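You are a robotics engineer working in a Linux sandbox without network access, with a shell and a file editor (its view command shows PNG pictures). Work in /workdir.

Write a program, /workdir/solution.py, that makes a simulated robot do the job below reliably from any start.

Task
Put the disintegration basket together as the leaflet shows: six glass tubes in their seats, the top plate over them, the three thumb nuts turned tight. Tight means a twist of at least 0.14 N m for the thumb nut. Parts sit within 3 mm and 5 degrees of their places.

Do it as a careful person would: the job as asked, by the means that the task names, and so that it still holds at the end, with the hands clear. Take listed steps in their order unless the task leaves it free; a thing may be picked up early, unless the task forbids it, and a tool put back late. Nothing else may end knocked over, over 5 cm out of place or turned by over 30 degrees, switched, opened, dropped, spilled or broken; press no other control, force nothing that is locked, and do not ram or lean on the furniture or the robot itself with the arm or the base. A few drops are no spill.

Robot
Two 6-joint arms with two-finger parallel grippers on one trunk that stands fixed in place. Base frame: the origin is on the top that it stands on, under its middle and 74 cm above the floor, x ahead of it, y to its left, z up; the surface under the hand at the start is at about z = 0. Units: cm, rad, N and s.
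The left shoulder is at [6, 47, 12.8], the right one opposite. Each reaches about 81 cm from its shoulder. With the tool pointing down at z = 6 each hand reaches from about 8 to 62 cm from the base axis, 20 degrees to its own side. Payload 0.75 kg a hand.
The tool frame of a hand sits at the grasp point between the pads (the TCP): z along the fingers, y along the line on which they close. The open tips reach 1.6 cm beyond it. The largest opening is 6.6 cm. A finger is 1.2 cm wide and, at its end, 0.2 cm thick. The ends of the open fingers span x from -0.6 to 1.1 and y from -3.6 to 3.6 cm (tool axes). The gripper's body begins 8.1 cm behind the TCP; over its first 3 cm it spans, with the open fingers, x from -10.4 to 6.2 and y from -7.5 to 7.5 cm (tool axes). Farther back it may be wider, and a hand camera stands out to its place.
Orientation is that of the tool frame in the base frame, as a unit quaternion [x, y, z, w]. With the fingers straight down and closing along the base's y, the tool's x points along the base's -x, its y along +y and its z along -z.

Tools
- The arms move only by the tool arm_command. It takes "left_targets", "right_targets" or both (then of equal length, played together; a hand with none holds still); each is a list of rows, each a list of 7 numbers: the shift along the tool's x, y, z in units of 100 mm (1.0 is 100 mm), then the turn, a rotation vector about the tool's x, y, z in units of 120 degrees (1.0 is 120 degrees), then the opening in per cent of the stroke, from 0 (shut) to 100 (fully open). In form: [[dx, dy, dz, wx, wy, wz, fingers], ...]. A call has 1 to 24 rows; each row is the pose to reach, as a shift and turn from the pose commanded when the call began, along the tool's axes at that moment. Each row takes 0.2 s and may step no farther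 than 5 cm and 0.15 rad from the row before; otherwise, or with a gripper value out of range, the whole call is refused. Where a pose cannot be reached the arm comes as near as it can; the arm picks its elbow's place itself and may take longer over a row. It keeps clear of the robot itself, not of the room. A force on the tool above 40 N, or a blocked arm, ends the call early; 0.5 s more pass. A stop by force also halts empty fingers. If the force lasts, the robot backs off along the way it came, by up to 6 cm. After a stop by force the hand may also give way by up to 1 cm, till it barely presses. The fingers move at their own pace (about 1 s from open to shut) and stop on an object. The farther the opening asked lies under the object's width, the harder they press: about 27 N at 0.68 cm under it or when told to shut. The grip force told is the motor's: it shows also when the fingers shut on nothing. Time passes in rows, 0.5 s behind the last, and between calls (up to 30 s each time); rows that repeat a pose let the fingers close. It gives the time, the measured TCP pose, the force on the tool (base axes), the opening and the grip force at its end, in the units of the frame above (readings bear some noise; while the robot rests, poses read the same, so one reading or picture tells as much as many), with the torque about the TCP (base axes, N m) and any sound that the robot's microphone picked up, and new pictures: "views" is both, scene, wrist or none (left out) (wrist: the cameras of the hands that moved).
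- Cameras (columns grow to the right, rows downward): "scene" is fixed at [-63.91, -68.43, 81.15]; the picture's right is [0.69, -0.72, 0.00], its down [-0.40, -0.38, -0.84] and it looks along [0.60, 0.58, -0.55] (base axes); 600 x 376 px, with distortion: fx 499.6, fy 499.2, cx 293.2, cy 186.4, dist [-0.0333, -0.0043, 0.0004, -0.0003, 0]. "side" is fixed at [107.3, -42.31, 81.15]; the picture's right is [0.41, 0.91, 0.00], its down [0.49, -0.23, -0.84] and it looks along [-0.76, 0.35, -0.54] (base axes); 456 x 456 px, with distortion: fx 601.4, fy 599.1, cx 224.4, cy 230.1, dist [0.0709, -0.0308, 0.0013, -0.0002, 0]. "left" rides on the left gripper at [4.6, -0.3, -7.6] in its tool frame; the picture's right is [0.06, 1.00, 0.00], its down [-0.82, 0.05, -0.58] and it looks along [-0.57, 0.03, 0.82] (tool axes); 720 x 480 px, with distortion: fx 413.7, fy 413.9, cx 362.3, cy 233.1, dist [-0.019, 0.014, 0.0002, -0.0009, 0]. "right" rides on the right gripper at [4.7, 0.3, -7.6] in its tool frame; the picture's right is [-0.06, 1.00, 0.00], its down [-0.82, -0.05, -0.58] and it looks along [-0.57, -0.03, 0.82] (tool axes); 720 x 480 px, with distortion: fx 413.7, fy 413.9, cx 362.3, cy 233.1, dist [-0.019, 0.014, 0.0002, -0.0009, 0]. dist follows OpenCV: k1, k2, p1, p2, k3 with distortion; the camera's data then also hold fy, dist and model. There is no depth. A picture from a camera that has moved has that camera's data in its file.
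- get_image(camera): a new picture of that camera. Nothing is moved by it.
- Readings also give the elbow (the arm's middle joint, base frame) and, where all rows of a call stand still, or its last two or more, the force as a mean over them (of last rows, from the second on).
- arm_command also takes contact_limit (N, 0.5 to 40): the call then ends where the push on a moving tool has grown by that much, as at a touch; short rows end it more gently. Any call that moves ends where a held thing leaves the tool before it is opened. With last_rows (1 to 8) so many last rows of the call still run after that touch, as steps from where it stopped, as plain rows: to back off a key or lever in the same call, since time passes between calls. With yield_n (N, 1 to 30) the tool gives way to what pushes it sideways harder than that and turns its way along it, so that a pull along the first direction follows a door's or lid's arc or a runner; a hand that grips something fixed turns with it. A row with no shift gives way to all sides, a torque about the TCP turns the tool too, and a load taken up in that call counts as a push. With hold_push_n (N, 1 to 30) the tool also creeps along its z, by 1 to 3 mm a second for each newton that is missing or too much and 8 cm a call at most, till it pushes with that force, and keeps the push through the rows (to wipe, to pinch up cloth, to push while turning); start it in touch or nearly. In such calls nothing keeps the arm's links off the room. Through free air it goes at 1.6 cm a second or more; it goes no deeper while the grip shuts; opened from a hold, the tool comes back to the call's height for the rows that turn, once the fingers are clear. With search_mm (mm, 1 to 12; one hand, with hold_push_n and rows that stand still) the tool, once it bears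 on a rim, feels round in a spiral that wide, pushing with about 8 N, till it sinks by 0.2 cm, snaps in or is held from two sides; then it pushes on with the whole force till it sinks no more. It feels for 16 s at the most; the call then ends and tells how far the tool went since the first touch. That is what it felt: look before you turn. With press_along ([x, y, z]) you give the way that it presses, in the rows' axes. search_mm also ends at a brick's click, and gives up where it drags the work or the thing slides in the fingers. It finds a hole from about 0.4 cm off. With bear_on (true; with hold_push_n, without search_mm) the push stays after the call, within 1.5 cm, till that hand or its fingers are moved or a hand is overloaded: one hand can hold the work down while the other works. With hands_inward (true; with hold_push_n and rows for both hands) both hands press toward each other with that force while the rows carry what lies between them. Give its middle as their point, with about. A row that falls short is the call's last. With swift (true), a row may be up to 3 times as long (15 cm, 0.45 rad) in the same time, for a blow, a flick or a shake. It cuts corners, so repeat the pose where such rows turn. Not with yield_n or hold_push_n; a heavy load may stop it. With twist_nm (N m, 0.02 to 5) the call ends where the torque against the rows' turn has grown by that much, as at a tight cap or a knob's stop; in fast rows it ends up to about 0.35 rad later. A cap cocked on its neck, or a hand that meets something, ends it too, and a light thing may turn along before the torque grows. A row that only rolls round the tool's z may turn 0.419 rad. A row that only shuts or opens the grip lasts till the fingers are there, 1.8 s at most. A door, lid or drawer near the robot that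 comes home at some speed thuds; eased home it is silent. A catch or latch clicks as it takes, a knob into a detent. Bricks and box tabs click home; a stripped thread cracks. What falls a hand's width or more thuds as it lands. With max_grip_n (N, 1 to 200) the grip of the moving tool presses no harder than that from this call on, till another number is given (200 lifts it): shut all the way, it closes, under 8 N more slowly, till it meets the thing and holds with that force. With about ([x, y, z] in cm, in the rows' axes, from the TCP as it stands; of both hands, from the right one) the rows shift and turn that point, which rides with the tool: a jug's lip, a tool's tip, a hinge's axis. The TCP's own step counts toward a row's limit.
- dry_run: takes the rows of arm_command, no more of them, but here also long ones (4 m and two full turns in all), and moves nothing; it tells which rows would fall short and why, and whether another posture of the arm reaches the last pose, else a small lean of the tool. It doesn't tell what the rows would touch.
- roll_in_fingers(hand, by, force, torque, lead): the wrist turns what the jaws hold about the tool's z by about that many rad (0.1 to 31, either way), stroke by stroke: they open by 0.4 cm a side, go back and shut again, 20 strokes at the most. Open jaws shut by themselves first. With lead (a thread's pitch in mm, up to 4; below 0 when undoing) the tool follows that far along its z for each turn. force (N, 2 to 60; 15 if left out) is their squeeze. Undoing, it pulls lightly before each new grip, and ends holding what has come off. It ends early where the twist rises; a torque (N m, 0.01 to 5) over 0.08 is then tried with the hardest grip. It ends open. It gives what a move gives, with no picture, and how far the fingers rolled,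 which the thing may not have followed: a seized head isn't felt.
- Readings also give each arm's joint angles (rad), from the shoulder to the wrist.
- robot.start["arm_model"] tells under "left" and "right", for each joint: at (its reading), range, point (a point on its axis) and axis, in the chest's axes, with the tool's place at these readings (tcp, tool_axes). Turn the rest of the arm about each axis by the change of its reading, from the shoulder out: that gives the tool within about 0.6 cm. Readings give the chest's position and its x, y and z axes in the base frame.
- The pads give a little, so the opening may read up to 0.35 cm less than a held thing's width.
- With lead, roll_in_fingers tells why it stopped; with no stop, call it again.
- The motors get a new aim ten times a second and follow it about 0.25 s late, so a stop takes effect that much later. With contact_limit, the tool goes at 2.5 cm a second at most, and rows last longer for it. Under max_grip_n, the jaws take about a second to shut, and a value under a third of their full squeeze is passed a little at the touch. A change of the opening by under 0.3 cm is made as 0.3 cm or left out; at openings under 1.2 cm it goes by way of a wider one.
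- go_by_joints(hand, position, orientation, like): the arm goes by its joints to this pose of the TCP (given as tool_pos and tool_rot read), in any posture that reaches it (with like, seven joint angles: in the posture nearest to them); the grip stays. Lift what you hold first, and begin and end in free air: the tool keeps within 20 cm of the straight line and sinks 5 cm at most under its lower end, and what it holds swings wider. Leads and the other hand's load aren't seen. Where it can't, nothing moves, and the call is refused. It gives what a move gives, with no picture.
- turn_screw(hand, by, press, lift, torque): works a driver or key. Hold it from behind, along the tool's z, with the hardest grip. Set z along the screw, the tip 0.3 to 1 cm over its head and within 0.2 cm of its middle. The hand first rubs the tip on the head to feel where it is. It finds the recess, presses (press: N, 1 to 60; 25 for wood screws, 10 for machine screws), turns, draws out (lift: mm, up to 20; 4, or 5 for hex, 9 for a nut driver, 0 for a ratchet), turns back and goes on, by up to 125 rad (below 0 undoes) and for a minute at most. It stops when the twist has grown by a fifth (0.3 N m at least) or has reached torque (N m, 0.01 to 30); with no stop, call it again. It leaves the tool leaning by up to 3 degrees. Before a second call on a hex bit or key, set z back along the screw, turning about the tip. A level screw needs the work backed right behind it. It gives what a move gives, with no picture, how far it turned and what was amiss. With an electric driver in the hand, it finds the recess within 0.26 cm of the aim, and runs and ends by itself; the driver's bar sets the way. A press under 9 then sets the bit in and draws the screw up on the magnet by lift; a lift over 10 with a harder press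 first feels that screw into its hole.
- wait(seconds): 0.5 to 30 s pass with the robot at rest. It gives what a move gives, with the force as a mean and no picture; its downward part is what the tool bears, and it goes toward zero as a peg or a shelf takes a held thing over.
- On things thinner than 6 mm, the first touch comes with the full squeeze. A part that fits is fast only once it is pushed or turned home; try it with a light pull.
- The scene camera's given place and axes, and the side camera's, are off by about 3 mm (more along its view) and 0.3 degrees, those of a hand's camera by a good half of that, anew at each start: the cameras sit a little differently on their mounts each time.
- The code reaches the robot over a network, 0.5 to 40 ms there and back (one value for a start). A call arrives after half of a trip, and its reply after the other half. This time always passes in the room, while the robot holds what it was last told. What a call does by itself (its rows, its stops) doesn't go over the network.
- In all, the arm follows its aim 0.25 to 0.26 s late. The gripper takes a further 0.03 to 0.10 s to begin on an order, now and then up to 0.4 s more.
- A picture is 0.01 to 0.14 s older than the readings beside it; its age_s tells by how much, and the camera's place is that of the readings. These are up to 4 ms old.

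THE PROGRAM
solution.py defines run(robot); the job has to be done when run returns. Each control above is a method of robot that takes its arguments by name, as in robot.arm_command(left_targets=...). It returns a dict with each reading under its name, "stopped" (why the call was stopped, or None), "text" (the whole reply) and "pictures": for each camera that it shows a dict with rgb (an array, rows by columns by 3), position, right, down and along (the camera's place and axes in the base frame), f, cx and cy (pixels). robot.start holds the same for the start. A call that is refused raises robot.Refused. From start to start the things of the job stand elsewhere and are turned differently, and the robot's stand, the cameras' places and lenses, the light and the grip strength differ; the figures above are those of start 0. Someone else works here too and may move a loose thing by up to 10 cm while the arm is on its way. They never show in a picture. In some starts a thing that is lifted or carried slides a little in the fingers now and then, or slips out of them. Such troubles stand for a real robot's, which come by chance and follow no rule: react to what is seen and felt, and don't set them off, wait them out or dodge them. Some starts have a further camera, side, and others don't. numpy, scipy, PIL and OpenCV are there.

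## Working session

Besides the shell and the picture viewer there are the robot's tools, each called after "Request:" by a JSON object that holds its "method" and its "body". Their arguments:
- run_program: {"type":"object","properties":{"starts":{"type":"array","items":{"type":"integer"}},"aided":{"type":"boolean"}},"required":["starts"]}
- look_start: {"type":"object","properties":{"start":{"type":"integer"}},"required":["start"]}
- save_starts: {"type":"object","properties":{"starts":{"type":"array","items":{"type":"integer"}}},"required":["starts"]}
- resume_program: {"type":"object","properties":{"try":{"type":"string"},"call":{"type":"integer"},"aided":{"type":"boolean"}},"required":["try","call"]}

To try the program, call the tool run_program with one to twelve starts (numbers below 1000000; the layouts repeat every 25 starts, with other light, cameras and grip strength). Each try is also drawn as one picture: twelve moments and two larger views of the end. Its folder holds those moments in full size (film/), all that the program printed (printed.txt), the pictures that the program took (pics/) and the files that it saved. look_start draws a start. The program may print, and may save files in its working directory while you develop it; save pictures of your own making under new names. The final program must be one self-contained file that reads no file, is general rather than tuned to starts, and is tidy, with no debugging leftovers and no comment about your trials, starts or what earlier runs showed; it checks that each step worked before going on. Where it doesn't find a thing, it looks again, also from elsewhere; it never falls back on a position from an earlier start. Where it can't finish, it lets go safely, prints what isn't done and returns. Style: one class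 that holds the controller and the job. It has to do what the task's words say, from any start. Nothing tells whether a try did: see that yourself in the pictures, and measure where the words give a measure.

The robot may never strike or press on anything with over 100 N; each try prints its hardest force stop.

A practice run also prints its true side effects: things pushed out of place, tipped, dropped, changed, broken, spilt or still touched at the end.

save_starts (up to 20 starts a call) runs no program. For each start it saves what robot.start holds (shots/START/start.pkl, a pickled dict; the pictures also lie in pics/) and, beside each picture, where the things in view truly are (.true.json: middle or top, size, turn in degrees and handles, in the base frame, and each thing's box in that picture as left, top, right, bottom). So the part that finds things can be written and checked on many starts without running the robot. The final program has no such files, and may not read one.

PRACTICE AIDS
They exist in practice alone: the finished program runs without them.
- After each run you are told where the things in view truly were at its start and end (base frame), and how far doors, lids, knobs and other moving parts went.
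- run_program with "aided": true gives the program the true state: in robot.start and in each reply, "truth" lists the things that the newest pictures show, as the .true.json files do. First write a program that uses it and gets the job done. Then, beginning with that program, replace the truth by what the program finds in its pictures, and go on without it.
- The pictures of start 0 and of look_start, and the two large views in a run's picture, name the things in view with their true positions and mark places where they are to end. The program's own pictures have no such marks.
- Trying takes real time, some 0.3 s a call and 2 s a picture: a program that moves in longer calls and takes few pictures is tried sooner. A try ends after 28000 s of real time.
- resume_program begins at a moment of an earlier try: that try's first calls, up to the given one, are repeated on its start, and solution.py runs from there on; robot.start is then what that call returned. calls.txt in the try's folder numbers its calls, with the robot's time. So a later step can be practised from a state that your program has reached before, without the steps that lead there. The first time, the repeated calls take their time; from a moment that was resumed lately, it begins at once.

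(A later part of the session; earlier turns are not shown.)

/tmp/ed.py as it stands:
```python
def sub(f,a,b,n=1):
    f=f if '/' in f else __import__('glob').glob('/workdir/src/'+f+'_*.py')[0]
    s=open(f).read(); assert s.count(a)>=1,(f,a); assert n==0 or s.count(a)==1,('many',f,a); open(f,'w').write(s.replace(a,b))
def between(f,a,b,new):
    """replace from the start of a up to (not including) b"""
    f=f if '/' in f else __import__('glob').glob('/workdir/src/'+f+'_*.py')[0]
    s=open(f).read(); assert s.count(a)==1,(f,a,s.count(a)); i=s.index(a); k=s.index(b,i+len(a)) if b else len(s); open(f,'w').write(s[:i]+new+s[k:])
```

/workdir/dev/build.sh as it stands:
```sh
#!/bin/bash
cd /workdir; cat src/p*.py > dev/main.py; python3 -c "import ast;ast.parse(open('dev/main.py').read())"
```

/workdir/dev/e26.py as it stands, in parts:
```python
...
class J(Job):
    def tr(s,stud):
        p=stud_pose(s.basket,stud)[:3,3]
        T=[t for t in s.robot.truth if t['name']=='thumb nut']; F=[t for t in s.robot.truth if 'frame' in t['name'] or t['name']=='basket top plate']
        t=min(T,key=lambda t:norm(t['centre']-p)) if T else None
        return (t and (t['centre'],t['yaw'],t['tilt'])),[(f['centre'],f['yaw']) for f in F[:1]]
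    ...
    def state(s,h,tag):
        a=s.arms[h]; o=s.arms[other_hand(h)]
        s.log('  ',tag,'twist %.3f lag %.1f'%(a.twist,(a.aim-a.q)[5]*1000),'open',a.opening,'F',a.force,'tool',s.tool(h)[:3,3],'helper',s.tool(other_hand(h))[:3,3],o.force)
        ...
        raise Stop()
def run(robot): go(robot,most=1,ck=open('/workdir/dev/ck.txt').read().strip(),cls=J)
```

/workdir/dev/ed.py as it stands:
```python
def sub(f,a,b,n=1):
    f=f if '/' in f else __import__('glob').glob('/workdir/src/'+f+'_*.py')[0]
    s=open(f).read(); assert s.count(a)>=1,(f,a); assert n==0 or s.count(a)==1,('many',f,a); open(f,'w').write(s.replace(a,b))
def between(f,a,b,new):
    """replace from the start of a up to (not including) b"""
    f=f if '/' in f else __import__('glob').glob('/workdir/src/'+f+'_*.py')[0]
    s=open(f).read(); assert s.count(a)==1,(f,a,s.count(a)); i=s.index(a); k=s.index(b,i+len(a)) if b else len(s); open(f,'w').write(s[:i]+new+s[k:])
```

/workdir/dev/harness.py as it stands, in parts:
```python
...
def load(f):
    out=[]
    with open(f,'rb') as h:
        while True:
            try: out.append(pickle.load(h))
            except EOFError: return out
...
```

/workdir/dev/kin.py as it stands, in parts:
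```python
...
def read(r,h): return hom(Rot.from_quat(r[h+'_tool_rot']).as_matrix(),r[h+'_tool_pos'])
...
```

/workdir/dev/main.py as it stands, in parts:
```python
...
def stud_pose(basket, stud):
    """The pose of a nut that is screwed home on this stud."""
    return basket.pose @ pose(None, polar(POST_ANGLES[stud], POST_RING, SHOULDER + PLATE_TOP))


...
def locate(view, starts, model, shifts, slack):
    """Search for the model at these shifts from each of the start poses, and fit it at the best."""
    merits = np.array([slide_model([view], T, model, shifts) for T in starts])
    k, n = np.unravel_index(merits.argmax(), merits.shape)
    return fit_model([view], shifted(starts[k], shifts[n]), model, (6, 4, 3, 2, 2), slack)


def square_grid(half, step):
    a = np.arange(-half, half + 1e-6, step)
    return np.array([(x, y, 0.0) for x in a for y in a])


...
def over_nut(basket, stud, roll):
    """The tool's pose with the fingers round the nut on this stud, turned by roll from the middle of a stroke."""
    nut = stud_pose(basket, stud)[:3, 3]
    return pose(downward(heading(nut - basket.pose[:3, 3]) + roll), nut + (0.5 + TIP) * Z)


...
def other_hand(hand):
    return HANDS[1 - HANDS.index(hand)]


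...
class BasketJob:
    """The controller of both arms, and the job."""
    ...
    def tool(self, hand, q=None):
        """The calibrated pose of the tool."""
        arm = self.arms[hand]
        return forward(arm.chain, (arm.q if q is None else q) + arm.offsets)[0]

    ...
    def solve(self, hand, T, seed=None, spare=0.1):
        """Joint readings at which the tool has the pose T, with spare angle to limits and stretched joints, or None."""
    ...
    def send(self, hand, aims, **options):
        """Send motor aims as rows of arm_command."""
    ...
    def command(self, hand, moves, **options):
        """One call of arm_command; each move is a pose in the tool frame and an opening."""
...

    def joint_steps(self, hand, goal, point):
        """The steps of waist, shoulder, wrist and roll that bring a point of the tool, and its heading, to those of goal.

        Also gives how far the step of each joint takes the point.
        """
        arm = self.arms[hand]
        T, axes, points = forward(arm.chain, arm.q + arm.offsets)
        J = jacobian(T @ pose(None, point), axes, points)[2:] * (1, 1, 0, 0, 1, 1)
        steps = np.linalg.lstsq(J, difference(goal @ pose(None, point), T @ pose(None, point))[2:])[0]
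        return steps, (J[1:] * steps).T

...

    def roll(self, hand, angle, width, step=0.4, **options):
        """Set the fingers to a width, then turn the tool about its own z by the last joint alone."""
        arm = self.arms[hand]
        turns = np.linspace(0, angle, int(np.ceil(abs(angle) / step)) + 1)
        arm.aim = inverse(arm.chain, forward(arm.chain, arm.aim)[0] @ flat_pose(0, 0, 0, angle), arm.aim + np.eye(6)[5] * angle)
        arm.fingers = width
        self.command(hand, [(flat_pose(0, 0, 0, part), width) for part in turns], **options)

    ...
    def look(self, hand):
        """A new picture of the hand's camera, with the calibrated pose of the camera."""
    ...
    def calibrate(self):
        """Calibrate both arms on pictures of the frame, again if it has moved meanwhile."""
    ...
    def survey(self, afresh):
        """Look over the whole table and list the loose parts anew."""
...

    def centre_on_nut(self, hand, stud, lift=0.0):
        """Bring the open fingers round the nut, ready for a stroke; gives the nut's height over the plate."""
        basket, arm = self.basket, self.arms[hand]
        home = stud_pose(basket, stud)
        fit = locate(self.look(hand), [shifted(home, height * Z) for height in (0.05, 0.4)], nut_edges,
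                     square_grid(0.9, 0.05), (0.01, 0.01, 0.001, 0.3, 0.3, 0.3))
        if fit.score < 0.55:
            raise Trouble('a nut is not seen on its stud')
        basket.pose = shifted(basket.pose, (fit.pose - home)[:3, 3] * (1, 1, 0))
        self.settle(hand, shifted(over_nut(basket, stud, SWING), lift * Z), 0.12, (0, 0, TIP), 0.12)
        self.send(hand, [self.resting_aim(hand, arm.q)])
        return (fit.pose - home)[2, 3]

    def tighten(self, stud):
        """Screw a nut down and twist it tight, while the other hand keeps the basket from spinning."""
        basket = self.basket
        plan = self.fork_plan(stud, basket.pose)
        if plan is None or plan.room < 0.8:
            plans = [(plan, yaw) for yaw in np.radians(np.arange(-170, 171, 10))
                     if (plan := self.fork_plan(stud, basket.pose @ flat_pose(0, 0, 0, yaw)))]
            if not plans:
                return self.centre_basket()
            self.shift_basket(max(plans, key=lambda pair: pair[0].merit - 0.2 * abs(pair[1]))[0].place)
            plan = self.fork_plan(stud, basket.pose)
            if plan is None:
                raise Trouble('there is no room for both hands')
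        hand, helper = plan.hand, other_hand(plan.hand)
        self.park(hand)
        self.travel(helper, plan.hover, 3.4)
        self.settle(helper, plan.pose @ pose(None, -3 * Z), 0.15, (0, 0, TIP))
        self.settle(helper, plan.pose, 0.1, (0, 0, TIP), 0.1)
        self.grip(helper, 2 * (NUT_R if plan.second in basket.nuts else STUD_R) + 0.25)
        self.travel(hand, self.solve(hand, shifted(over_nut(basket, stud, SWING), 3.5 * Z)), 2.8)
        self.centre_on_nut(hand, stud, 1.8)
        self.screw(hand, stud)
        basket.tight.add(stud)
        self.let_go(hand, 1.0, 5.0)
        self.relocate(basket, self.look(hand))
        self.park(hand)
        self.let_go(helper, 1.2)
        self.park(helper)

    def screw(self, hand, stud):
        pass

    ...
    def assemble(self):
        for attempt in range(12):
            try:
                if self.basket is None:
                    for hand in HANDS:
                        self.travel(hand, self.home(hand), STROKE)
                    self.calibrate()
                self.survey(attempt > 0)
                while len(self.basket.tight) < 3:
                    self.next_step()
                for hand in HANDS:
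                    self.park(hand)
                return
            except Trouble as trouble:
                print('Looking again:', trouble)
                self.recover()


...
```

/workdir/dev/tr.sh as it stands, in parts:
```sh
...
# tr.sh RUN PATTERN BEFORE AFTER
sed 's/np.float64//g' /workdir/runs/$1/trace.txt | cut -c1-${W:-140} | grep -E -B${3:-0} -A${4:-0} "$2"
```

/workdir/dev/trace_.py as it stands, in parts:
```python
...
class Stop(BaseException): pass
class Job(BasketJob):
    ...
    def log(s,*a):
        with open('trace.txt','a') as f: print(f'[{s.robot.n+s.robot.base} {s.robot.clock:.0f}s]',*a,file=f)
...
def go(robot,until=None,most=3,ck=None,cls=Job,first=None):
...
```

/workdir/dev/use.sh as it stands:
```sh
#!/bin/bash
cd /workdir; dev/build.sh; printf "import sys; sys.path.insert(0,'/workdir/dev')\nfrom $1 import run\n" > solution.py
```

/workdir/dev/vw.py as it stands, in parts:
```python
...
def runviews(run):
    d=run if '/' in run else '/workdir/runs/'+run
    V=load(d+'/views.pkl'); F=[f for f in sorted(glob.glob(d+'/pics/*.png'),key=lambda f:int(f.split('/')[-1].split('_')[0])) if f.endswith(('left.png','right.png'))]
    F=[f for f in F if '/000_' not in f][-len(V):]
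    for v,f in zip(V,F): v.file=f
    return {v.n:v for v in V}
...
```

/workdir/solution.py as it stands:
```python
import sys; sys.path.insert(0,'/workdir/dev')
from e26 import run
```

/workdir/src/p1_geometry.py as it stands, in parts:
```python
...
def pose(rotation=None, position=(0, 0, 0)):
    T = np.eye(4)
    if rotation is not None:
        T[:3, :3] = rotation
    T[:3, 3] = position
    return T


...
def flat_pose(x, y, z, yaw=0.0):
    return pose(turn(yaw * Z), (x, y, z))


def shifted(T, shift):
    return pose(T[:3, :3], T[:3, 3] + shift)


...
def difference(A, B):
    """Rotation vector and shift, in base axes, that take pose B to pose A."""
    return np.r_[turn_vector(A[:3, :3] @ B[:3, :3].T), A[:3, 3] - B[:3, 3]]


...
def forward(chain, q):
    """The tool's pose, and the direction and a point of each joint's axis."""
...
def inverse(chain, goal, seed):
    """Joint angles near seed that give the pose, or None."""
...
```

```bash
cd /workdir && cat > /tmp/ed6.py <<'EOF'
import sys; sys.path.insert(0,'/workdir/dev')
from ed import *
sub('p5','''    def joint_steps(self''','''    def steady(self, hand, q):
        """Work against the slow creep of an arm that is to stay in the posture q."""
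        arm = self.arms[hand]
        if norm(difference(self.tool(hand, q), self.tool(hand))[3:]) > 0.12:
            self.send(hand, [arm.aim + 0.7 * (q - arm.q)])

    def joint_steps(self''')
sub('p5','''        self.command(hand, [(flat_pose(0, 0, 0, part), width) for part in turns], **options)''','''        self.command(hand, [(flat_pose(0, 0, 0, part), width) for part in [*turns] + [angle] * rest], **options)''')
sub('p5','def roll(self, hand, angle, width, step=0.4, **options):','def roll(self, hand, angle, width, rest=0, **options):')
sub('p5','int(np.ceil(abs(angle) / step)) + 1)','int(np.ceil(abs(angle) / 0.41)) + 1)')
sub('p8','self.screw(hand, stud)','self.screw(hand, stud, self.solve(helper, plan.pose, self.arms[helper].q, 0.0))')
sub('p8','def screw(self, hand, stud):','def screw(self, hand, stud, fork):')
sub('p8','''    def centre_on_nut(self, hand, stud, lift=0.0):''','''    def centre_on_nut(self, hand, stud, lift=0.0, across=0.05):''')
sub('p8','''shifted(over_nut(basket, stud, SWING), lift * Z), 0.12''','''over_nut(basket, stud, SWING) @ pose(None, (-across, 0, -lift)), 0.12''')
sub('p8','''square_grid(0.9, 0.05), (0.01, 0.01, 0.001, 0.3, 0.3, 0.3))
        if fit.score < 0.55:''','''square_grid(1.5, 0.05), (0.01, 0.01, 0.001, 0.3, 0.3, 0.3))
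        if fit.score < 0.7:''')
sub('p8','''                    self.calibrate()
                self.survey(attempt > 0)
''','''                    self.calibrate()
                    self.survey(False)
                else:
                    self.survey(True)
''')
EOF
python /tmp/ed6.py; cat > dev/e27.py <<'EOF'
from e26 import *
import e26
class J(e26.J):
    def centre_on_nut(s,h,stud,*a,**k):
        r=BasketJob.centre_on_nut(s,h,stud,*a,**k); s.log('  nut height %.2f'%r,s.tr(stud)); return r
    def screw(s,h,stud,fork):
        a=s.arms[h]; s.log('fork at',s.tool(other_hand(h),fork)[:3,3])
        for k in range(23):
            if k%4==0: s.centre_on_nut(h,stud); s.steady(other_hand(h),fork)
            s.roll(h,2*SWING,0,3,max_grip_n=200); s.state(h,f'stroke {k}'); tw=a.twist
            s.roll(h,-2*SWING,2.8)
        s.fork=fork; pickle.dump(({k:v for k,v in s.__dict__.items() if k!='robot'},{}),open(f'ck_{s.robot.n+s.robot.base}.pkl','wb'))
        s.final(h,stud)
    def final(s,h,stud):
        for rep in range(2):
            s.centre_on_nut(h,stud,0,.3)
            for k in range(16):
                s.roll(h,.5 if rep==0 and k<2 else .08,0,4); s.state(h,f'step {k}')
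                if k%3==0: s.look(h); s.log('  truth',s.tr(stud))
            s.roll(h,0,2.8,2); s.state(h,'open')
        s.centre_on_nut(h,stud)
        raise Stop()
def run(robot): go(robot,most=0,ck=open('/workdir/dev/ck.txt').read().strip(),cls=J)
EOF
dev/use.sh e27
```

```text
(no output)
```

Request:
{"method": "resume_program", "body": {"try": "runs/026_start6", "call": 391, "aided": true}}

```text
start 6: the program ran to its end; ended at 668 s after 137 calls; force stops 0; side effects: none; picture: runs/028_start6/film.png
truly, at the start (base frame, cm): basket frame middle [15.1, 5.2, 4.6], turned -17.0 degrees; basket tube middle [4.3, 26.8, 3.9], turned -127.0 degrees; basket tube middle [3.4, 17.7, 1.2], turned 90.0 degrees; basket tube middle [13.1, 18.0, 4.7], turned -93.0 degrees; basket tube middle [18.1, 36.4, 1.2], turned -4.0 degrees; basket tube middle [17.2, 22.4, 4.7], turned -117.0 degrees; basket tube middle [18.7, 17.7, 4.7], turned -93.0 degrees; basket top plate middle [13.8, -18.8, 3.2], turned -60.0 degrees; thumb nut middle [5.3, -30.6, 0.6], turned -127.0 degrees; thumb nut middle [14.9, -36.4, 0.6], turned 82.0 degrees; thumb nut middle [19.4, -32.6, 1.4], turned -87.0 degrees; basket leaflet middle [43.8, 1.8, 13.3], turned -108.0 degrees; top plate holder middle [15.0, -25.5, 0.4], turned -90.0 degrees; basket tube holder middle [15.4, 23.7, 1.0], turned -93.0 degrees
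truly, at the end (base frame, cm): basket frame middle [17.2, 3.8, 4.6], turned -29.0 degrees; basket tube middle [19.7, 2.4, 4.3], turned -146.0 degrees; basket tube middle [17.1, 6.7, 4.3], turned 165.0 degrees; basket tube middle [14.7, 5.2, 4.3], turned -136.0 degrees; basket tube middle [14.7, 2.3, 4.3], turned -54.0 degrees; basket tube middle [17.2, 0.9, 4.3], turned -54.0 degrees; basket tube middle [19.7, 5.3, 4.3], turned -136.0 degrees; basket top plate middle [17.2, 3.8, 9.9], turned -29.0 degrees; thumb nut middle [5.3, -30.6, 0.6], turned -127.0 degrees; thumb nut middle [14.9, -36.4, 0.6], turned 82.0 degrees; thumb nut middle [19.2, 0.4, 8.8], turned -44.0 degrees; basket tube holder middle [15.4, 23.7, 1.0], turned -93.0 degrees; basket leaflet middle [43.8, 1.8, 13.3], turned -108.0 degrees; top plate holder middle [15.0, -25.5, 0.4], turned -90.0 degrees
END (6, True, {1}, set()) troubles 1 calls 137 sim 668 real 691 cpu 2
```

```bash
cd /workdir && cut -c1-170 runs/028_start6/trace.txt | sed 's/np.float64//g; s/  */ /g' | tail -90
```

```text
[391 0s] STEP 14 [0, 1, 2, 3, 4, 5] True {1} set() cpu 0
[391 0s] tighten
[403 483s] grip left 0.73 -> 0.66 [19.17 6.55 9.92]
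[407 489s] nut height 0.47 (([20.4, -0.8, 9.3], -5.0, 0), [([17.9, 2.2, 4.6], -20.0)])
[407 489s] fork at [19.23 6.55 10.01]
[410 491s] nut height 0.47 (([20.4, -0.8, 9.3], -5.0, 0), [([17.9, 2.2, 4.6], -20.0)])
[411 493s] stroke 0 twist 0.034 lag 6.9 open 1.83 F [2.1 2.9 1.2] tool [20.39 -0.86 10.29] helper [19.24 6.5 10.06] [-0.2 0.9 -2.6]
[413 497s] stroke 1 twist 0.033 lag 10.9 open 1.87 F [-1.6 -4.7 -0.3] tool [20.36 -0.98 10.12] helper [19.25 6.48 10.1 ] [-0.3 -0.1 -1.8]
[415 502s] stroke 2 twist 0.051 lag 6.9 open 1.83 F [0.2 1.9 0.5] tool [20.38 -0.95 10.13] helper [19.25 6.43 10.13] [-0.1 0.2 -1.3]
[417 506s] stroke 3 twist 0.028 lag 10.9 open 1.87 F [0.9 3.6 0.2] tool [20.39 -0.97 10.15] helper [19.26 6.43 10.15] [-0.4 0. -0.9]
[421 510s] nut height 0.38 (([20.5, -0.9, 9.2], -9.0, 0), [([18.0, 2.2, 4.6], -20.0)])
[423 513s] stroke 4 twist 0.071 lag 10.4 open 1.83 F [3.1 8. 0.5] tool [20.42 -1.03 10.19] helper [19.42 6.42 10.2 ] [ 1.8 -2.8 0.2]
[425 518s] stroke 5 twist 0.040 lag 10.4 open 1.87 F [0.4 1.9 0.4] tool [20.48 -1.02 10.15] helper [19.39 6.46 10.18] [ 2.3 -2.3 -0.2]
[427 522s] stroke 6 twist 0.016 lag 6.4 open 1.85 F [1.4 3.6 0. ] tool [20.46 -1.04 10.17] helper [19.37 6.48 10.16] [ 1.6 -1.1 0.2]
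[429 526s] stroke 7 twist 0.064 lag 5.4 open 1.87 F [-0.4 -1.6 0.1] tool [20.47 -1.01 10.15] helper [19.36 6.5 10.14] [ 1.3 -1.4 -0.9]
[434 530s] nut height 0.31 (([20.6, -0.9, 9.1], -13.0, 0), [([18.1, 2.2, 4.6], -21.0)])
[436 533s] stroke 8 twist 0.009 lag 7.1 open 1.87 F [ 0.7 -0.2 0.4] tool [20.47 -1.02 10.29] helper [19.36 6.52 10.13] [ 2.9 -2.4 0. ]
[438 538s] stroke 9 twist 0.077 lag 12.1 open 1.85 F [-1. -2.1 -0.3] tool [20.45 -1. 10.32] helper [19.36 6.52 10.13] [ 1.2 -1.8 0.9]
[440 542s] stroke 10 twist -0.004 lag 2.1 open 1.87 F [-0.5 -3.3 -0.5] tool [20.42 -0.95 10.35] helper [19.35 6.53 10.12] [ 2. -1.2 -0.8]
[442 546s] stroke 11 twist 0.033 lag 5.1 open 1.83 F [ 2.8 3.8 -0.9] tool [20.43 -0.94 10.37] helper [19.33 6.55 10.1 ] [ 2.6 -0.7 0.7]
[445 549s] nut height 0.23 (([20.6, -0.8, 9.0], -18.0, 0), [([18.1, 2.2, 4.6], -21.0)])
[447 552s] stroke 12 twist 0.028 lag 9.7 open 1.87 F [0.8 2. 0. ] tool [20.35 -0.97 10.39] helper [19.35 6.54 10.11] [ 0.8 -0.4 2.6]
[449 556s] stroke 13 twist 0.043 lag 7.7 open 1.83 F [-0.1 0. 0.3] tool [20.36 -0.9 10.47] helper [19.33 6.56 10.08] [0.2 0. 2.2]
[451 560s] stroke 14 twist 0.040 lag 4.7 open 1.87 F [ 0.4 0.1 -0.1] tool [20.32 -0.86 10.47] helper [19.35 6.56 10.06] [-0.1 -0.8 1.7]
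[453 565s] stroke 15 twist 0.022 lag 11.7 open 1.8 F [-2.7 -6.2 0.4] tool [20.33 -0.86 10.5 ] helper [19.34 6.57 10.04] [ 0.9 -0.1 1.1]
[457 569s] nut height 0.18 (([20.5, -0.8, 9.0], -22.0, 0), [([18.0, 2.3, 4.6], -22.0)])
[458 572s] stroke 16 twist 0.041 lag 9.3 open 1.87 F [ 0. -1. -0.2] tool [20.36 -0.88 10.51] helper [19.33 6.57 10.03] [0.3 0.6 1.3]
[460 576s] stroke 17 twist 0.024 lag 9.3 open 1.8 F [ 0.9 2.4 -0.1] tool [20.35 -0.82 10.49] helper [19.32 6.57 10.02] [ 0.9 -0.3 1.2]
[462 580s] stroke 18 twist 0.090 lag 9.3 open 1.87 F [0.4 3.7 0.7] tool [20.3 -0.79 10.49] helper [19.32 6.57 10.01] [1.2 0. 1.7]
[464 584s] stroke 19 twist 0.038 lag 9.3 open 1.8 F [ 0.6 1.7 -0.1] tool [20.28 -0.81 10.5 ] helper [19.32 6.57 10.01] [0.2 0.3 0.8]
[468 587s] nut height 0.07 (([20.4, -0.7, 8.9], -24.0, 0), [([18.0, 2.4, 4.6], -22.0)])
[469 590s] stroke 20 twist 0.079 lag 8.8 open 1.87 F [-0.5 3.3 0.5] tool [20.18 -0.83 10.27] helper [19.29 6.58 10. ] [0.1 0.3 0.1]
[471 594s] stroke 21 twist 0.033 lag 5.8 open 1.8 F [-0.6 0.1 0.4] tool [20.17 -0.82 10.29] helper [19.28 6.58 10. ] [-0.2 1.2 0.3]
[473 598s] stroke 22 twist 0.074 lag 10.8 open 1.87 F [ 0.4 -0.2 -0.2] tool [20.18 -0.82 10.29] helper [19.27 6.58 9.99] [0.5 0.8 0.2]
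[477 601s] nut height -0.00 (([20.3, -0.7, 8.8], 65.0, 0), [([17.9, 2.4, 4.6], -23.0)])
[478 603s] step 0 twist 0.090 lag 7.6 open 1.83 F [-0.9 -3.6 -1. ] tool [20.35 -0.85 10.4 ] helper [19.26 6.58 9.98] [-0.3 0.5 0.1]
[479 603s] truth (([20.3, -0.6, 8.8], 37.0, 0), [([17.9, 2.5, 4.6], -23.0)])
[480 605s] step 1 twist 0.044 lag 8.7 open 1.83 F [-0.2 0.5 -0.2] tool [20.33 -0.85 10.39] helper [19.26 6.58 9.98] [-0.5 -0.8 1. ]
[481 607s] step 2 twist 0.098 lag 11.7 open 1.83 F [-0.4 -0.6 0. ] tool [20.3 -0.85 10.39] helper [19.26 6.58 9.98] [-0.1 -0.3 0.1]
[482 609s] step 3 twist 0.066 lag 15.8 open 1.83 F [ 0.1 -0.2 -0.3] tool [20.27 -0.84 10.38] helper [19.27 6.58 9.98] [0.3 0.1 0.6]
[483 609s] truth (([20.3, -0.5, 8.8], 1.0, 0), [([17.9, 2.6, 4.6], -23.0)])
[484 610s] step 4 twist 0.074 lag 11.8 open 1.83 F [-2.1 -4.1 0.1] tool [20.19 -0.83 10.38] helper [19.27 6.58 9.98] [ 0.2 0.2 -0.5]
[485 612s] step 5 twist 0.120 lag 17.8 open 1.83 F [-1.7 -4.9 0. ] tool [20.14 -0.8 10.39] helper [19.28 6.59 9.98] [ 1.1 -0.3 0.3]
[486 614s] step 6 twist 0.062 lag 14.8 open 1.83 F [-2.4 -4.8 -0.1] tool [20.13 -0.8 10.42] helper [19.28 6.59 9.98] [0.8 0. 0.4]
[487 614s] truth (([20.2, -0.5, 8.8], -12.0, 0), [([17.9, 2.7, 4.6], -24.0)])
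[488 616s] step 7 twist 0.094 lag 13.9 open 1.83 F [-2.1 -5.4 -0.4] tool [20.09 -0.79 10.43] helper [19.3 6.59 9.98] [ 0.7 -0.8 0.9]
[489 617s] step 8 twist 0.094 lag 17.9 open 1.83 F [-2.1 -5.9 -0.5] tool [19.99 -0.76 10.41] helper [19.34 6.61 9.98] [0.7 0.4 0.2]
[490 619s] step 9 twist 0.070 lag 16.9 open 1.83 F [-1.9 -1.2 0.9] tool [19.91 -0.73 10.41] helper [19.36 6.61 9.98] [ 1. -0.5 0.6]
[491 619s] truth (([20.1, -0.4, 8.8], -24.0, 0), [([17.8, 2.8, 4.6], -26.0)])
[492 621s] step 10 twist 0.165 lag 13.9 open 1.83 F [-4.7 -7.3 0.7] tool [19.86 -0.71 10.41] helper [19.4 6.62 9.98] [ 1.5 0.6 -0.1]
[493 622s] step 11 twist 0.178 lag 62.0 open 1.83 F [-0.5 5.3 0.1] tool [19.78 -0.69 10.4 ] helper [19.45 6.68 9.94] [-0.1 -1.1 -1.1]
[494 623s] step 12 twist 0.139 lag 142.0 open 1.83 F [-2.6 0.8 -0.6] tool [19.82 -0.7 10.39] helper [19.45 6.68 9.94] [ 0.6 -1. -1.7]
[495 623s] truth (([20.0, -0.4, 8.8], -30.0, 0), [([17.8, 2.9, 4.6], -27.0)])
[496 624s] step 13 twist 0.156 lag 220.0 open 1.83 F [-1.7 1.8 -0.7] tool [19.88 -0.71 10.4 ] helper [19.45 6.68 9.94] [ 0.5 -0.7 -1.8]
[497 625s] step 14 twist 0.186 lag 300.0 open 1.83 F [-2.1 4.2 -0.1] tool [19.92 -0.72 10.39] helper [19.46 6.68 9.94] [ 0.3 -1.1 -0.9]
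[498 626s] step 15 twist 0.133 lag 380.1 open 1.83 F [-0.2 7. 1.3] tool [19.97 -0.71 10.41] helper [19.46 6.68 9.95] [ 1.2 -0.9 -1.6]
[499 626s] truth (([20.1, -0.4, 8.8], -31.0, 0), [([17.9, 2.8, 4.6], -26.0)])
[500 627s] open twist 0.009 lag 372.1 open 2.84 F [-2.1 -3.9 -3.1] tool [20.72 -0.95 10.42] helper [19.39 6.68 9.93] [-0.1 -0.2 -1.7]
[509 644s] nut height -0.06 (([20.5, -0.5, 8.8], -27.0, 0), [([18.0, 2.6, 4.6], -22.0)])
[510 646s] step 0 twist 0.119 lag 372.0 open 1.87 F [ -4. -10.4 0.6] tool [20.55 -0.41 10.34] helper [19.35 6.66 9.95] [ 0.3 -0.3 -0.5]
[511 646s] truth (([20.1, -0.6, 8.8], -30.0, 0), [([17.9, 2.6, 4.6], -25.0)])
[512 647s] step 1 twist 0.172 lag 379.0 open 1.87 F [0.3 5.5 2.4] tool [20.41 -0.34 10.34] helper [19.49 6.73 9.96] [ 1.7 0.3 -0.7]
[513 649s] step 2 twist 0.160 lag 380.0 open 1.87 F [-0.7 0.9 0.4] tool [20.36 -0.33 10.34] helper [19.54 6.74 9.96] [ 1.6 0.2 -0.6]
[514 651s] step 3 twist 0.152 lag 377.0 open 1.87 F [-1.6 -3. -0.7] tool [20.28 -0.32 10.34] helper [19.58 6.73 9.96] [ 1.1 -0.1 -0.7]
[515 651s] truth (([19.8, -0.4, 8.8], -40.0, 0), [([17.8, 3.0, 4.6], -29.0)])
[516 652s] step 4 twist 0.132 lag 376.0 open 1.87 F [-2.5 -3.6 0.4] tool [20.3 -0.32 10.34] helper [19.58 6.73 9.96] [ 1.1 1.5 -0.5]
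[517 654s] step 5 twist 0.104 lag 374.0 open 1.87 F [-3.6 -5.1 0.1] tool [20.35 -0.36 10.34] helper [19.57 6.73 9.96] [ 1.2 0.6 -0.4]
[518 656s] step 6 twist 0.064 lag 371.0 open 1.8 F [0.5 6.2 0.6] tool [20.57 -0.38 10.32] helper [19.5 6.72 9.98] [ 0.6 -1. -1.1]
[519 656s] truth (([19.8, -0.3, 8.8], -41.0, 0), [([17.8, 3.1, 4.6], -29.0)])
[520 658s] step 7 twist 0.120 lag 374.0 open 1.8 F [-0.4 1.9 0.3] tool [20.61 -0.4 10.33] helper [19.5 6.72 9.98] [ 1.1 -0.5 -0.2]
[521 659s] step 8 twist 0.144 lag 380.0 open 1.8 F [1.6 7.8 2.2] tool [20.58 -0.39 10.32] helper [19.5 6.72 9.98] [ 1.2 0.4 -0.5]
[522 661s] step 9 twist 0.113 lag 377.0 open 1.8 F [-3.3 -5.3 -0.4] tool [20.37 -0.35 10.32] helper [19.51 6.71 9.99] [ 1.3 -0.8 -0.5]
[523 661s] truth (([19.5, 0.0, 8.8], -46.0, 0), [([17.6, 3.4, 4.6], -32.0)])
[524 663s] step 10 twist 0.166 lag 387.0 open 1.8 F [-1. -0.5 -0.2] tool [20.25 -0.32 10.33] helper [19.51 6.71 9.99] [ 0.8 0.9 -0.3]
[525 664s] step 11 twist 0.145 lag 381.0 open 1.8 F [ -4.8 -10.1 0.1] tool [20.24 -0.32 10.33] helper [19.53 6.71 9.99] [ 2.4 -0.3 -0.7]
[526 666s] step 12 twist -0.021 lag 365.1 open 1.5 F [ -3.7 -10.1 0.1] tool [20.73 -0.46 10.37] helper [19.28 6.64 9.97] [ 0.8 0.5 -1.3]
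[527 666s] truth (([19.5, 0.3, 8.8], -44.0, 0), [([17.4, 3.6, 4.6], -28.0)])
[528 668s] TROUBLE stopped in row 3 (right hand): the held thing left the tool; the commanded pose is now the measured one ['tighten:1914', 'roll:1233', 'command:1143']
```

```bash
cd /workdir && ls runs/028_start6/*.pkl && cat > dev/e28.py <<'EOF'
from e27 import *
import e27
class J(e27.J):
    def final(s,h,stud):
        a=s.arms[h]
        for tw,lift in ((.1,0),(.14,0),(.18,0),(.22,0),(.22,-.2),(.26,-.2),(.3,-.2),(.35,-.2)):
            s.centre_on_nut(h,stud,lift,.3); s.steady(other_hand(h),s.fork); q=a.q[5]
            try: s.roll(h,1.6,0,twist_nm=tw); txt='no stop'
            except Trouble as t: txt=str(t)
            s.state(h,f'tw {tw} rolled {a.q[5]-q:.2f} {txt}')
            s.look(h); s.log('  truth',s.tr(stud))
            s.roll(h,q-a.q[5],2.8); s.state(h,'back')
        s.centre_on_nut(h,stud)
def run(robot): go(robot,most=0,ck='/workdir/runs/028_start6/ck_474.pkl',cls=J,first=lambda j:j.final('right',1))
EOF
dev/use.sh e28
```

```text
runs/028_start6/ck_391.pkl
runs/028_start6/ck_474.pkl
runs/028_start6/log.pkl
runs/028_start6/views.pkl
```

Request:
{"method": "resume_program", "body": {"try": "runs/028_start6", "call": 474, "aided": true}}

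```text
start 6: the program crashed; ended at 627 s after 32 calls; force stops 0; side effects: none; picture: runs/029_start6/film.png
truly, at the start (base frame, cm): basket frame middle [15.1, 5.2, 4.6], turned -17.0 degrees; basket tube middle [4.3, 26.8, 3.9], turned -127.0 degrees; basket tube middle [3.4, 17.7, 1.2], turned 90.0 degrees; basket tube middle [13.1, 18.0, 4.7], turned -93.0 degrees; basket tube middle [18.1, 36.4, 1.2], turned -4.0 degrees; basket tube middle [17.2, 22.4, 4.7], turned -117.0 degrees; basket tube middle [18.7, 17.7, 4.7], turned -93.0 degrees; basket top plate middle [13.8, -18.8, 3.2], turned -60.0 degrees; thumb nut middle [5.3, -30.6, 0.6], turned -127.0 degrees; thumb nut middle [14.9, -36.4, 0.6], turned 82.0 degrees; thumb nut middle [19.4, -32.6, 1.4], turned -87.0 degrees; basket leaflet middle [43.8, 1.8, 13.3], turned -108.0 degrees; top plate holder middle [15.0, -25.5, 0.4], turned -90.0 degrees; basket tube holder middle [15.4, 23.7, 1.0], turned -93.0 degrees
truly, at the end (base frame, cm): basket frame middle [16.9, 5.1, 4.6], turned -58.0 degrees; basket tube middle [18.4, 2.6, 4.3], turned -171.0 degrees; basket tube middle [18.3, 7.6, 4.3], turned 135.0 degrees; basket tube middle [15.4, 7.5, 4.3], turned -165.0 degrees; basket tube middle [14.0, 5.0, 4.3], turned -82.0 degrees; basket tube middle [15.5, 2.5, 4.3], turned -84.0 degrees; basket tube middle [19.8, 5.2, 4.3], turned -166.0 degrees; basket top plate middle [16.9, 5.1, 9.9], turned -58.0 degrees; thumb nut middle [5.3, -30.6, 0.6], turned -127.0 degrees; thumb nut middle [14.9, -36.4, 0.6], turned 82.0 degrees; thumb nut middle [17.0, 1.1, 8.8], turned -92.0 degrees; basket tube holder middle [15.4, 23.7, 1.0], turned -93.0 degrees; basket leaflet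 middle [43.8, 1.8, 13.3], turned -108.0 degrees; top plate holder middle [15.0, -25.5, 0.4], turned -90.0 degrees
Traceback (most recent call last):
  File "/workdir/dev/e28.py", line 14, in run
    def run(robot): go(robot,most=0,ck='/workdir/runs/028_start6/ck_474.pkl',cls=J,first=lambda j:j.final('right',1))
                    ~~^^^^^^^^^^^^^^^^^^^^^^^^^^^^^^^^^^^^^^^^^^^^^^^^^^^^^^^^^^^^^^^^^^^^^^^^^^^^^^^^^^^^^^^^^^^^^^^
  File "/workdir/dev/trace_.py", line 60, in go
    if first: first(j); raise Stop()
              ~~~~~^^^
  File "/workdir/dev/e28.py", line 14, in <lambda>
    def run(robot): go(robot,most=0,ck='/workdir/runs/028_start6/ck_474.pkl',cls=J,first=lambda j:j.final('right',1))
                                                                                                  ~~~~~~~^^^^^^^^^^^
  File "/workdir/dev/e28.py", line 7, in final
    s.centre_on_nut(h,stud,lift,.3); s.steady(other_hand(h),s.fork); q=a.q[5]
    ~~~~~~~~~~~~~~~^^^^^^^^^^^^^^^^
  File "/workdir/dev/e27.py", line 5, in centre_on_nut
    r=BasketJob.centre_on_nut(s,h,stud,*a,**k); s.log('  nut height %.2f'%r,s.tr(stud)); return r
  File "/workdir/dev/main.py", line 1887, in centre_on_nut
    raise Trouble('a nut is not seen on its stud')
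main.Trouble: a nut is not seen on its stud
```

```bash
cd /workdir && cut -c1-300 runs/029_start6/trace.txt | sed 's/np.float64//g; s/  */ /g' | tail -90
```

```text
[477 601s] nut height 0.00 (([20.3, -0.7, 8.8], 65.0, 0), [([17.9, 2.4, 4.6], -23.0)])
[478 604s] tw 0.1 rolled 1.58 no stop twist 0.180 lag 21.0 open 1.83 F [0.2 3. 0.6] tool [20.14 -0.72 10.4 ] helper [19.32 6.61 9.99] [ 1.8 -0.3 0.6]
[479 604s] truth (([20.3, -0.5, 8.8], -22.0, 0), [([17.9, 2.7, 4.6], -24.0)])
[480 606s] back twist -0.004 lag -8.3 open 2.82 F [-1.3 0.3 -2.1] tool [20.32 -0.75 10.4 ] helper [19.33 6.61 9.99] [1.4 0.1 0.7]
[483 607s] nut height 0.03 (([20.3, -0.5, 8.8], -22.0, 0), [([17.9, 2.7, 4.6], -24.0)])
[485 610s] tw 0.14 rolled 0.82 stopped in row 4 (right hand): the torque grew by the amount asked; the commanded pose is now the measured one twist -0.059 lag 0.0 open 1.8 F [-2.9 -8.7 0.9] tool [19.76 -0.45 10.34] helper [19.5 6.71 9.97] [ 1.3 -1.4 1.8]
[486 610s] truth (([19.5, 0.1, 8.8], -49.0, 0), [([17.4, 3.5, 4.6], -29.0)])
[487 612s] back twist -0.039 lag 6.6 open 2.84 F [-3. -9.1 -2.4] tool [19.77 -0.43 10.34] helper [19.48 6.72 9.96] [ 0.5 -1.1 2.6]
[493 616s] nut height -0.01 (([19.5, 0.1, 8.8], -49.0, 0), [([17.4, 3.5, 4.6], -29.0)])
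[495 619s] tw 0.18 rolled 0.55 stopped in row 4 (right hand): the torque grew by the amount asked; the commanded pose is now the measured one twist -0.133 lag 0.0 open 1.83 F [ 0.8 -0.8 0. ] tool [19.06 0.03 10.29] helper [19.6 6.79 9.82] [-0.1 -0.5 3.1]
[496 619s] truth (([18.7, 0.4, 8.8], -68.0, 0), [([17.1, 4.0, 4.6], -36.0)])
[497 620s] back twist -0.062 lag 4.2 open 2.82 F [0.2 0.1 0.9] tool [18.87 0.05 10.3 ] helper [19.59 6.79 9.81] [-1.2 -2.2 1. ]
[501 623s] nut height -0.02 (([18.7, 0.4, 8.8], -68.0, 0), [([17.1, 4.0, 4.6], -36.0)])
[503 626s] tw 0.22 rolled 0.97 stopped in row 5 (right hand): the torque grew by the amount asked; the commanded pose is now the measured one twist -0.103 lag 0.0 open 1.8 F [-0.7 -2. 0.4] tool [17.78 0.59 10.32] helper [20.12 6.88 9.91] [ 0.9 -1. 2.4]
[504 626s] truth (([17.4, 1.4, 8.8], -89.0, 0), [([17.1, 5.4, 4.6], -55.0)])
[505 627s] back twist -0.057 lag -4.7 open 2.82 F [-2.2 -7.1 -1.6] tool [17.89 0.54 10.34] helper [20.12 6.89 9.9 ] [ 0.9 -0.1 2.2]
```

```bash
cd /workdir && cat > dev/e29.py <<'EOF'
from e27 import *
import e27
class J(e27.J):
    def slow(s,h,angle,n,**o):
        a=s.arms[h]; a.aim=inverse(a.chain,forward(a.chain,a.aim)[0]@flat_pose(0,0,0,angle),a.aim+np.eye(6)[5]*angle); a.fingers=0
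        s.command(h,[(flat_pose(0,0,0,p),0) for p in np.linspace(0,angle,n+1)],**o)
    def rel(s):
        (c,y,_),[(f,fy)]=s.tr(1); return (y-fy+180)%360-180,c[:2],fy
    def final(s,h,stud):
        a=s.arms[h]; out=open('/workdir/dev/tw.txt','a'); c=BasketJob.centre_on_nut
        for lift,across in eval(open('/workdir/dev/var.txt').read()):
            print('variant',lift,across,file=out)
            for k in range(4):
                c(s,h,stud,lift,across); s.steady(other_hand(h),s.fork); q=a.q[5]; ang=1.6 if k==0 else .8
                try: s.slow(h,ang,12); txt=''
                except Trouble as t: txt=str(t)[:60]
                tw=a.twist; lag=(a.aim-a.q)[5]*1000; v=s.look(h)
                f=locate(v,[stud_pose(s.basket,stud)],nut_edges,square_grid(1.5,.05),(.01,.01,.001,.3,.3,.3))
                print('  rel',s.rel(),'twist %.2f lag %.0f open'%(tw,lag),a.opening,'nut in tool',(inv(v.tool)@f.pose)[:3,3],txt,file=out,flush=True)
                s.roll(h,q-a.q[5],2.8)
            for k in range(2):
                c(s,h,stud,0,.3); s.roll(h,.8,2.8); s.slow(h,-.8,8); s.roll(h,0,2.8)
def run(robot): go(robot,most=0,ck='/workdir/runs/028_start6/ck_474.pkl',cls=J,first=lambda j:j.final('right',1))
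EOF
dev/use.sh e29; echo "[(0,.3),(-.3,.3),(0,.05)]" > dev/var.txt; rm -f dev/tw.txt; python -c "
import sys; sys.path.insert(0,'dev')
from vw import *
print([t for t in list(runviews('029_start6').values())[-1].truth if 'nut' in t['name']])"
```

```text
[{'name': 'thumb nut', 'centre': [5.3, -30.6, 0.6], 'size': [2.0, 1.9, 1.2], 'yaw': -127.0, 'tilt': 180, 'foot_top_z': [0.0, 1.2]}, {'name': 'thumb nut', 'centre': [14.9, -36.4, 0.6], 'size': [2.0, 1.9, 1.2], 'yaw': 82.0, 'tilt': 0, 'foot_top_z': [0.0, 1.2]}, {'name': 'thumb nut', 'centre': [17.0, 1.1, 8.8], 'size': [2.0, 1.9, 1.2], 'yaw': -92.0, 'tilt': 0, 'foot_top_z': [8.2, 9.4]}]
```

Request:
{"method": "resume_program", "body": {"try": "runs/028_start6", "call": 474, "aided": true}}

```text
start 6: the program crashed; ended at 672 s after 69 calls; force stops 0; side effects: db plate is still touched; picture: runs/030_start6/film.png
truly, at the start (base frame, cm): basket frame middle [15.1, 5.2, 4.6], turned -17.0 degrees; basket tube middle [4.3, 26.8, 3.9], turned -127.0 degrees; basket tube middle [3.4, 17.7, 1.2], turned 90.0 degrees; basket tube middle [13.1, 18.0, 4.7], turned -93.0 degrees; basket tube middle [18.1, 36.4, 1.2], turned -4.0 degrees; basket tube middle [17.2, 22.4, 4.7], turned -117.0 degrees; basket tube middle [18.7, 17.7, 4.7], turned -93.0 degrees; basket top plate middle [13.8, -18.8, 3.2], turned -60.0 degrees; thumb nut middle [5.3, -30.6, 0.6], turned -127.0 degrees; thumb nut middle [14.9, -36.4, 0.6], turned 82.0 degrees; thumb nut middle [19.4, -32.6, 1.4], turned -87.0 degrees; basket leaflet middle [43.8, 1.8, 13.3], turned -108.0 degrees; top plate holder middle [15.0, -25.5, 0.4], turned -90.0 degrees; basket tube holder middle [15.4, 23.7, 1.0], turned -93.0 degrees
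truly, at the end (base frame, cm): basket frame middle [17.2, 6.3, 4.6], turned -133.0 degrees; basket tube middle [15.2, 4.2, 4.3], turned 115.0 degrees; basket tube middle [20.0, 5.7, 4.3], turned 61.0 degrees; basket tube middle [19.2, 8.5, 4.3], turned 121.0 degrees; basket tube middle [16.4, 9.1, 4.3], turned -156.0 degrees; basket tube middle [14.4, 7.0, 4.3], turned -158.0 degrees; basket tube middle [18.1, 3.6, 4.3], turned 119.0 degrees; basket top plate middle [17.2, 6.3, 9.9], turned -133.0 degrees; thumb nut middle [5.3, -30.6, 0.6], turned -127.0 degrees; thumb nut middle [14.9, -36.4, 0.6], turned 82.0 degrees; thumb nut middle [13.4, 5.2, 8.8], turned 166.0 degrees; basket tube holder middle [15.4, 23.7, 1.0], turned -93.0 degrees; basket leaflet middle [43.8, 1.8, 13.3], turned -108.0 degrees; top plate holder middle [15.0, -25.5, 0.4], turned -90.0 degrees
Traceback (most recent call last):
  File "/workdir/dev/e29.py", line 23, in run
    def run(robot): go(robot,most=0,ck='/workdir/runs/028_start6/ck_474.pkl',cls=J,first=lambda j:j.final('right',1))
                    ~~^^^^^^^^^^^^^^^^^^^^^^^^^^^^^^^^^^^^^^^^^^^^^^^^^^^^^^^^^^^^^^^^^^^^^^^^^^^^^^^^^^^^^^^^^^^^^^^
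  File "/workdir/dev/trace_.py", line 60, in go
    if first: first(j); raise Stop()
              ~~~~~^^^
  File "/workdir/dev/e29.py", line 23, in <lambda>
    def run(robot): go(robot,most=0,ck='/workdir/runs/028_start6/ck_474.pkl',cls=J,first=lambda j:j.final('right',1))
                                                                                                  ~~~~~~~^^^^^^^^^^^
  File "/workdir/dev/e29.py", line 22, in final
    c(s,h,stud,0,.3); s.roll(h,.8,2.8); s.slow(h,-.8,8); s.roll(h,0,2.8)
    ~^^^^^^^^^^^^^^^
  File "/workdir/dev/main.py", line 1887, in centre_on_nut
    raise Trouble('a nut is not seen on its stud')
main.Trouble: a nut is not seen on its stud
```

```bash
cd /workdir && cat dev/tw.txt
```

```text
variant 0 0.3
  rel (3.0, [20.1, -0.4], -25.0) twist 0.17 lag 21 open 1.83 nut in tool [ 0.22 -0.01  2.2 ] 
  rel (-12.0, [19.3, 0.2], -34.0) twist 0.23 lag 29 open 1.8 nut in tool [ 0.6  -0.01  2.23] 
  rel (-32.0, [18.0, 0.8], -46.0) twist 0.38 lag 34 open 1.83 nut in tool [ 0.5  -0.    2.09] 
  rel (-47.0, [16.8, 1.4], -57.0) twist 0.25 lag 30 open 1.87 nut in tool [ 0.39 -0.01  2.18] 
variant -0.3 0.3
  rel (-47.0, [17.5, 1.5], -50.0) twist 0.03 lag 7 open 1.83 nut in tool [ 0.28 -0.01  1.86] 
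  rel (-47.0, [16.9, 2.2], -73.0) twist 0.09 lag 14 open 1.8 nut in tool [ 0.64 -0.01  1.94] 
  rel (-61.0, [15.9, 2.7], -93.0) twist 0.21 lag 25 open 1.83 nut in tool [ 0.32 -0.01  1.88] 
  rel (-61.0, [14.6, 3.7], -130.0) twist 0.10 lag 17 open 1.8 nut in tool [ 1.02 -0.01  1.87] 
```

```bash
cd /workdir && grep -c TEXT runs/030_start6/trace.txt runs/029_start6/trace.txt; python - <<'EOF'
import sys,glob; sys.path.insert(0,'dev')
from harness import *
for d in sorted(glob.glob('runs/02[05]_*')):
    L=load(d+'/log.pkl'); print(d,[round(float(np.median([r[h+'_grasp_force'] for n,k,r in L if r.get(h+'_grasp_force',0)>10] or [0])),1) for h in ('left','right')],end='; ')
L=load('runs/029_start6/log.pkl'); print([r['text'] for n,k,r in L if r.get('stopped')][0][:900])
L=load('runs/030_start6/log.pkl'); print(set(k for n,_,r in L for k in r))
EOF
```

```text
runs/029_start6/trace.txt:0
runs/020_start13 [33.0, 33.0]; runs/020_start18 [32.9, 0.0]; runs/020_start19 [33.0, 32.9]; runs/020_start3 [25.9, 26.1]; runs/025_start0 [27.0, 26.9]; runs/025_start10 [33.0, 33.0]; runs/025_start13 [33.0, 33.1]; runs/025_start18 [33.0, 33.0]; runs/025_start22 [33.0, 0.0]; runs/025_start6 [33.0, 33.0]; clock: 609.6
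left_tool_pos: [18.19, 6.81, 8.87]
left_tool_rot: [0.638, 0.575, -0.377, 0.345]
left_contact_force: [1.3, -1.4, 1.8]
left_ft_torque: [0.25, -0.17, 0.06]
left_opening: 0.66
left_grasp_force: 0.6
left_joint angles: [1.025, 0.082, 0.0, 2.407, 2.046, 0.632, -2.489]
left_elbow: [10.4, 39.8, 42.21]
right_tool_pos: [19.77, -0.39, 10.59]
right_tool_rot: [0.422, 0.907, 0.0, -0.014]
right_contact_force: [-2.9, -8.7, 0.9]
right_ft_torque: [0.38, -0.11, -0.07]
right_opening: 1.8
right_grasp_force: 32.8
right_joint angles: [1.272, 0.48, 0.0, 1.295, 0.028, 1.363, 2.136]
right_elbow: [11.61, -28.7, 36.61]
right joints allow a turn about the tool's z of: [0.873, -5.061]
chest position: [-0.01, 0.0, 12.81]
chest axes: [[1.0, 0.0, 0.0], [0.0, 1.0, 0.0], [0.0, 0.0, 1.0]]
stopped in row 4 (right hand): the torque grew by the amount asked; the commanded pose is now the measured one
{'left_elbow', "right joints allow a turn about the tool's z of", 'right_tool_pos', 'left_mean force', 'right_elbow', 'chest position', 'text', 'left_tool_rot', 'left_contact_force', 'left_tool_pos', 'stopped', 'right_joint angles', 'left_grasp_force', 'truth', 'left_ft_torque', 'arm_model', 'taken', 'right_contact_force', 'right_tool_rot', 'pictures', 'right_grasp_force', 'left_joint angles', 'right_mean force', 'right_opening', 'chest axes', 'right_ft_torque', 'clock', 'left_opening', "left joints allow a turn about the tool's z of"}grep: runs/030_start6/trace.txt: No such file or directory
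```

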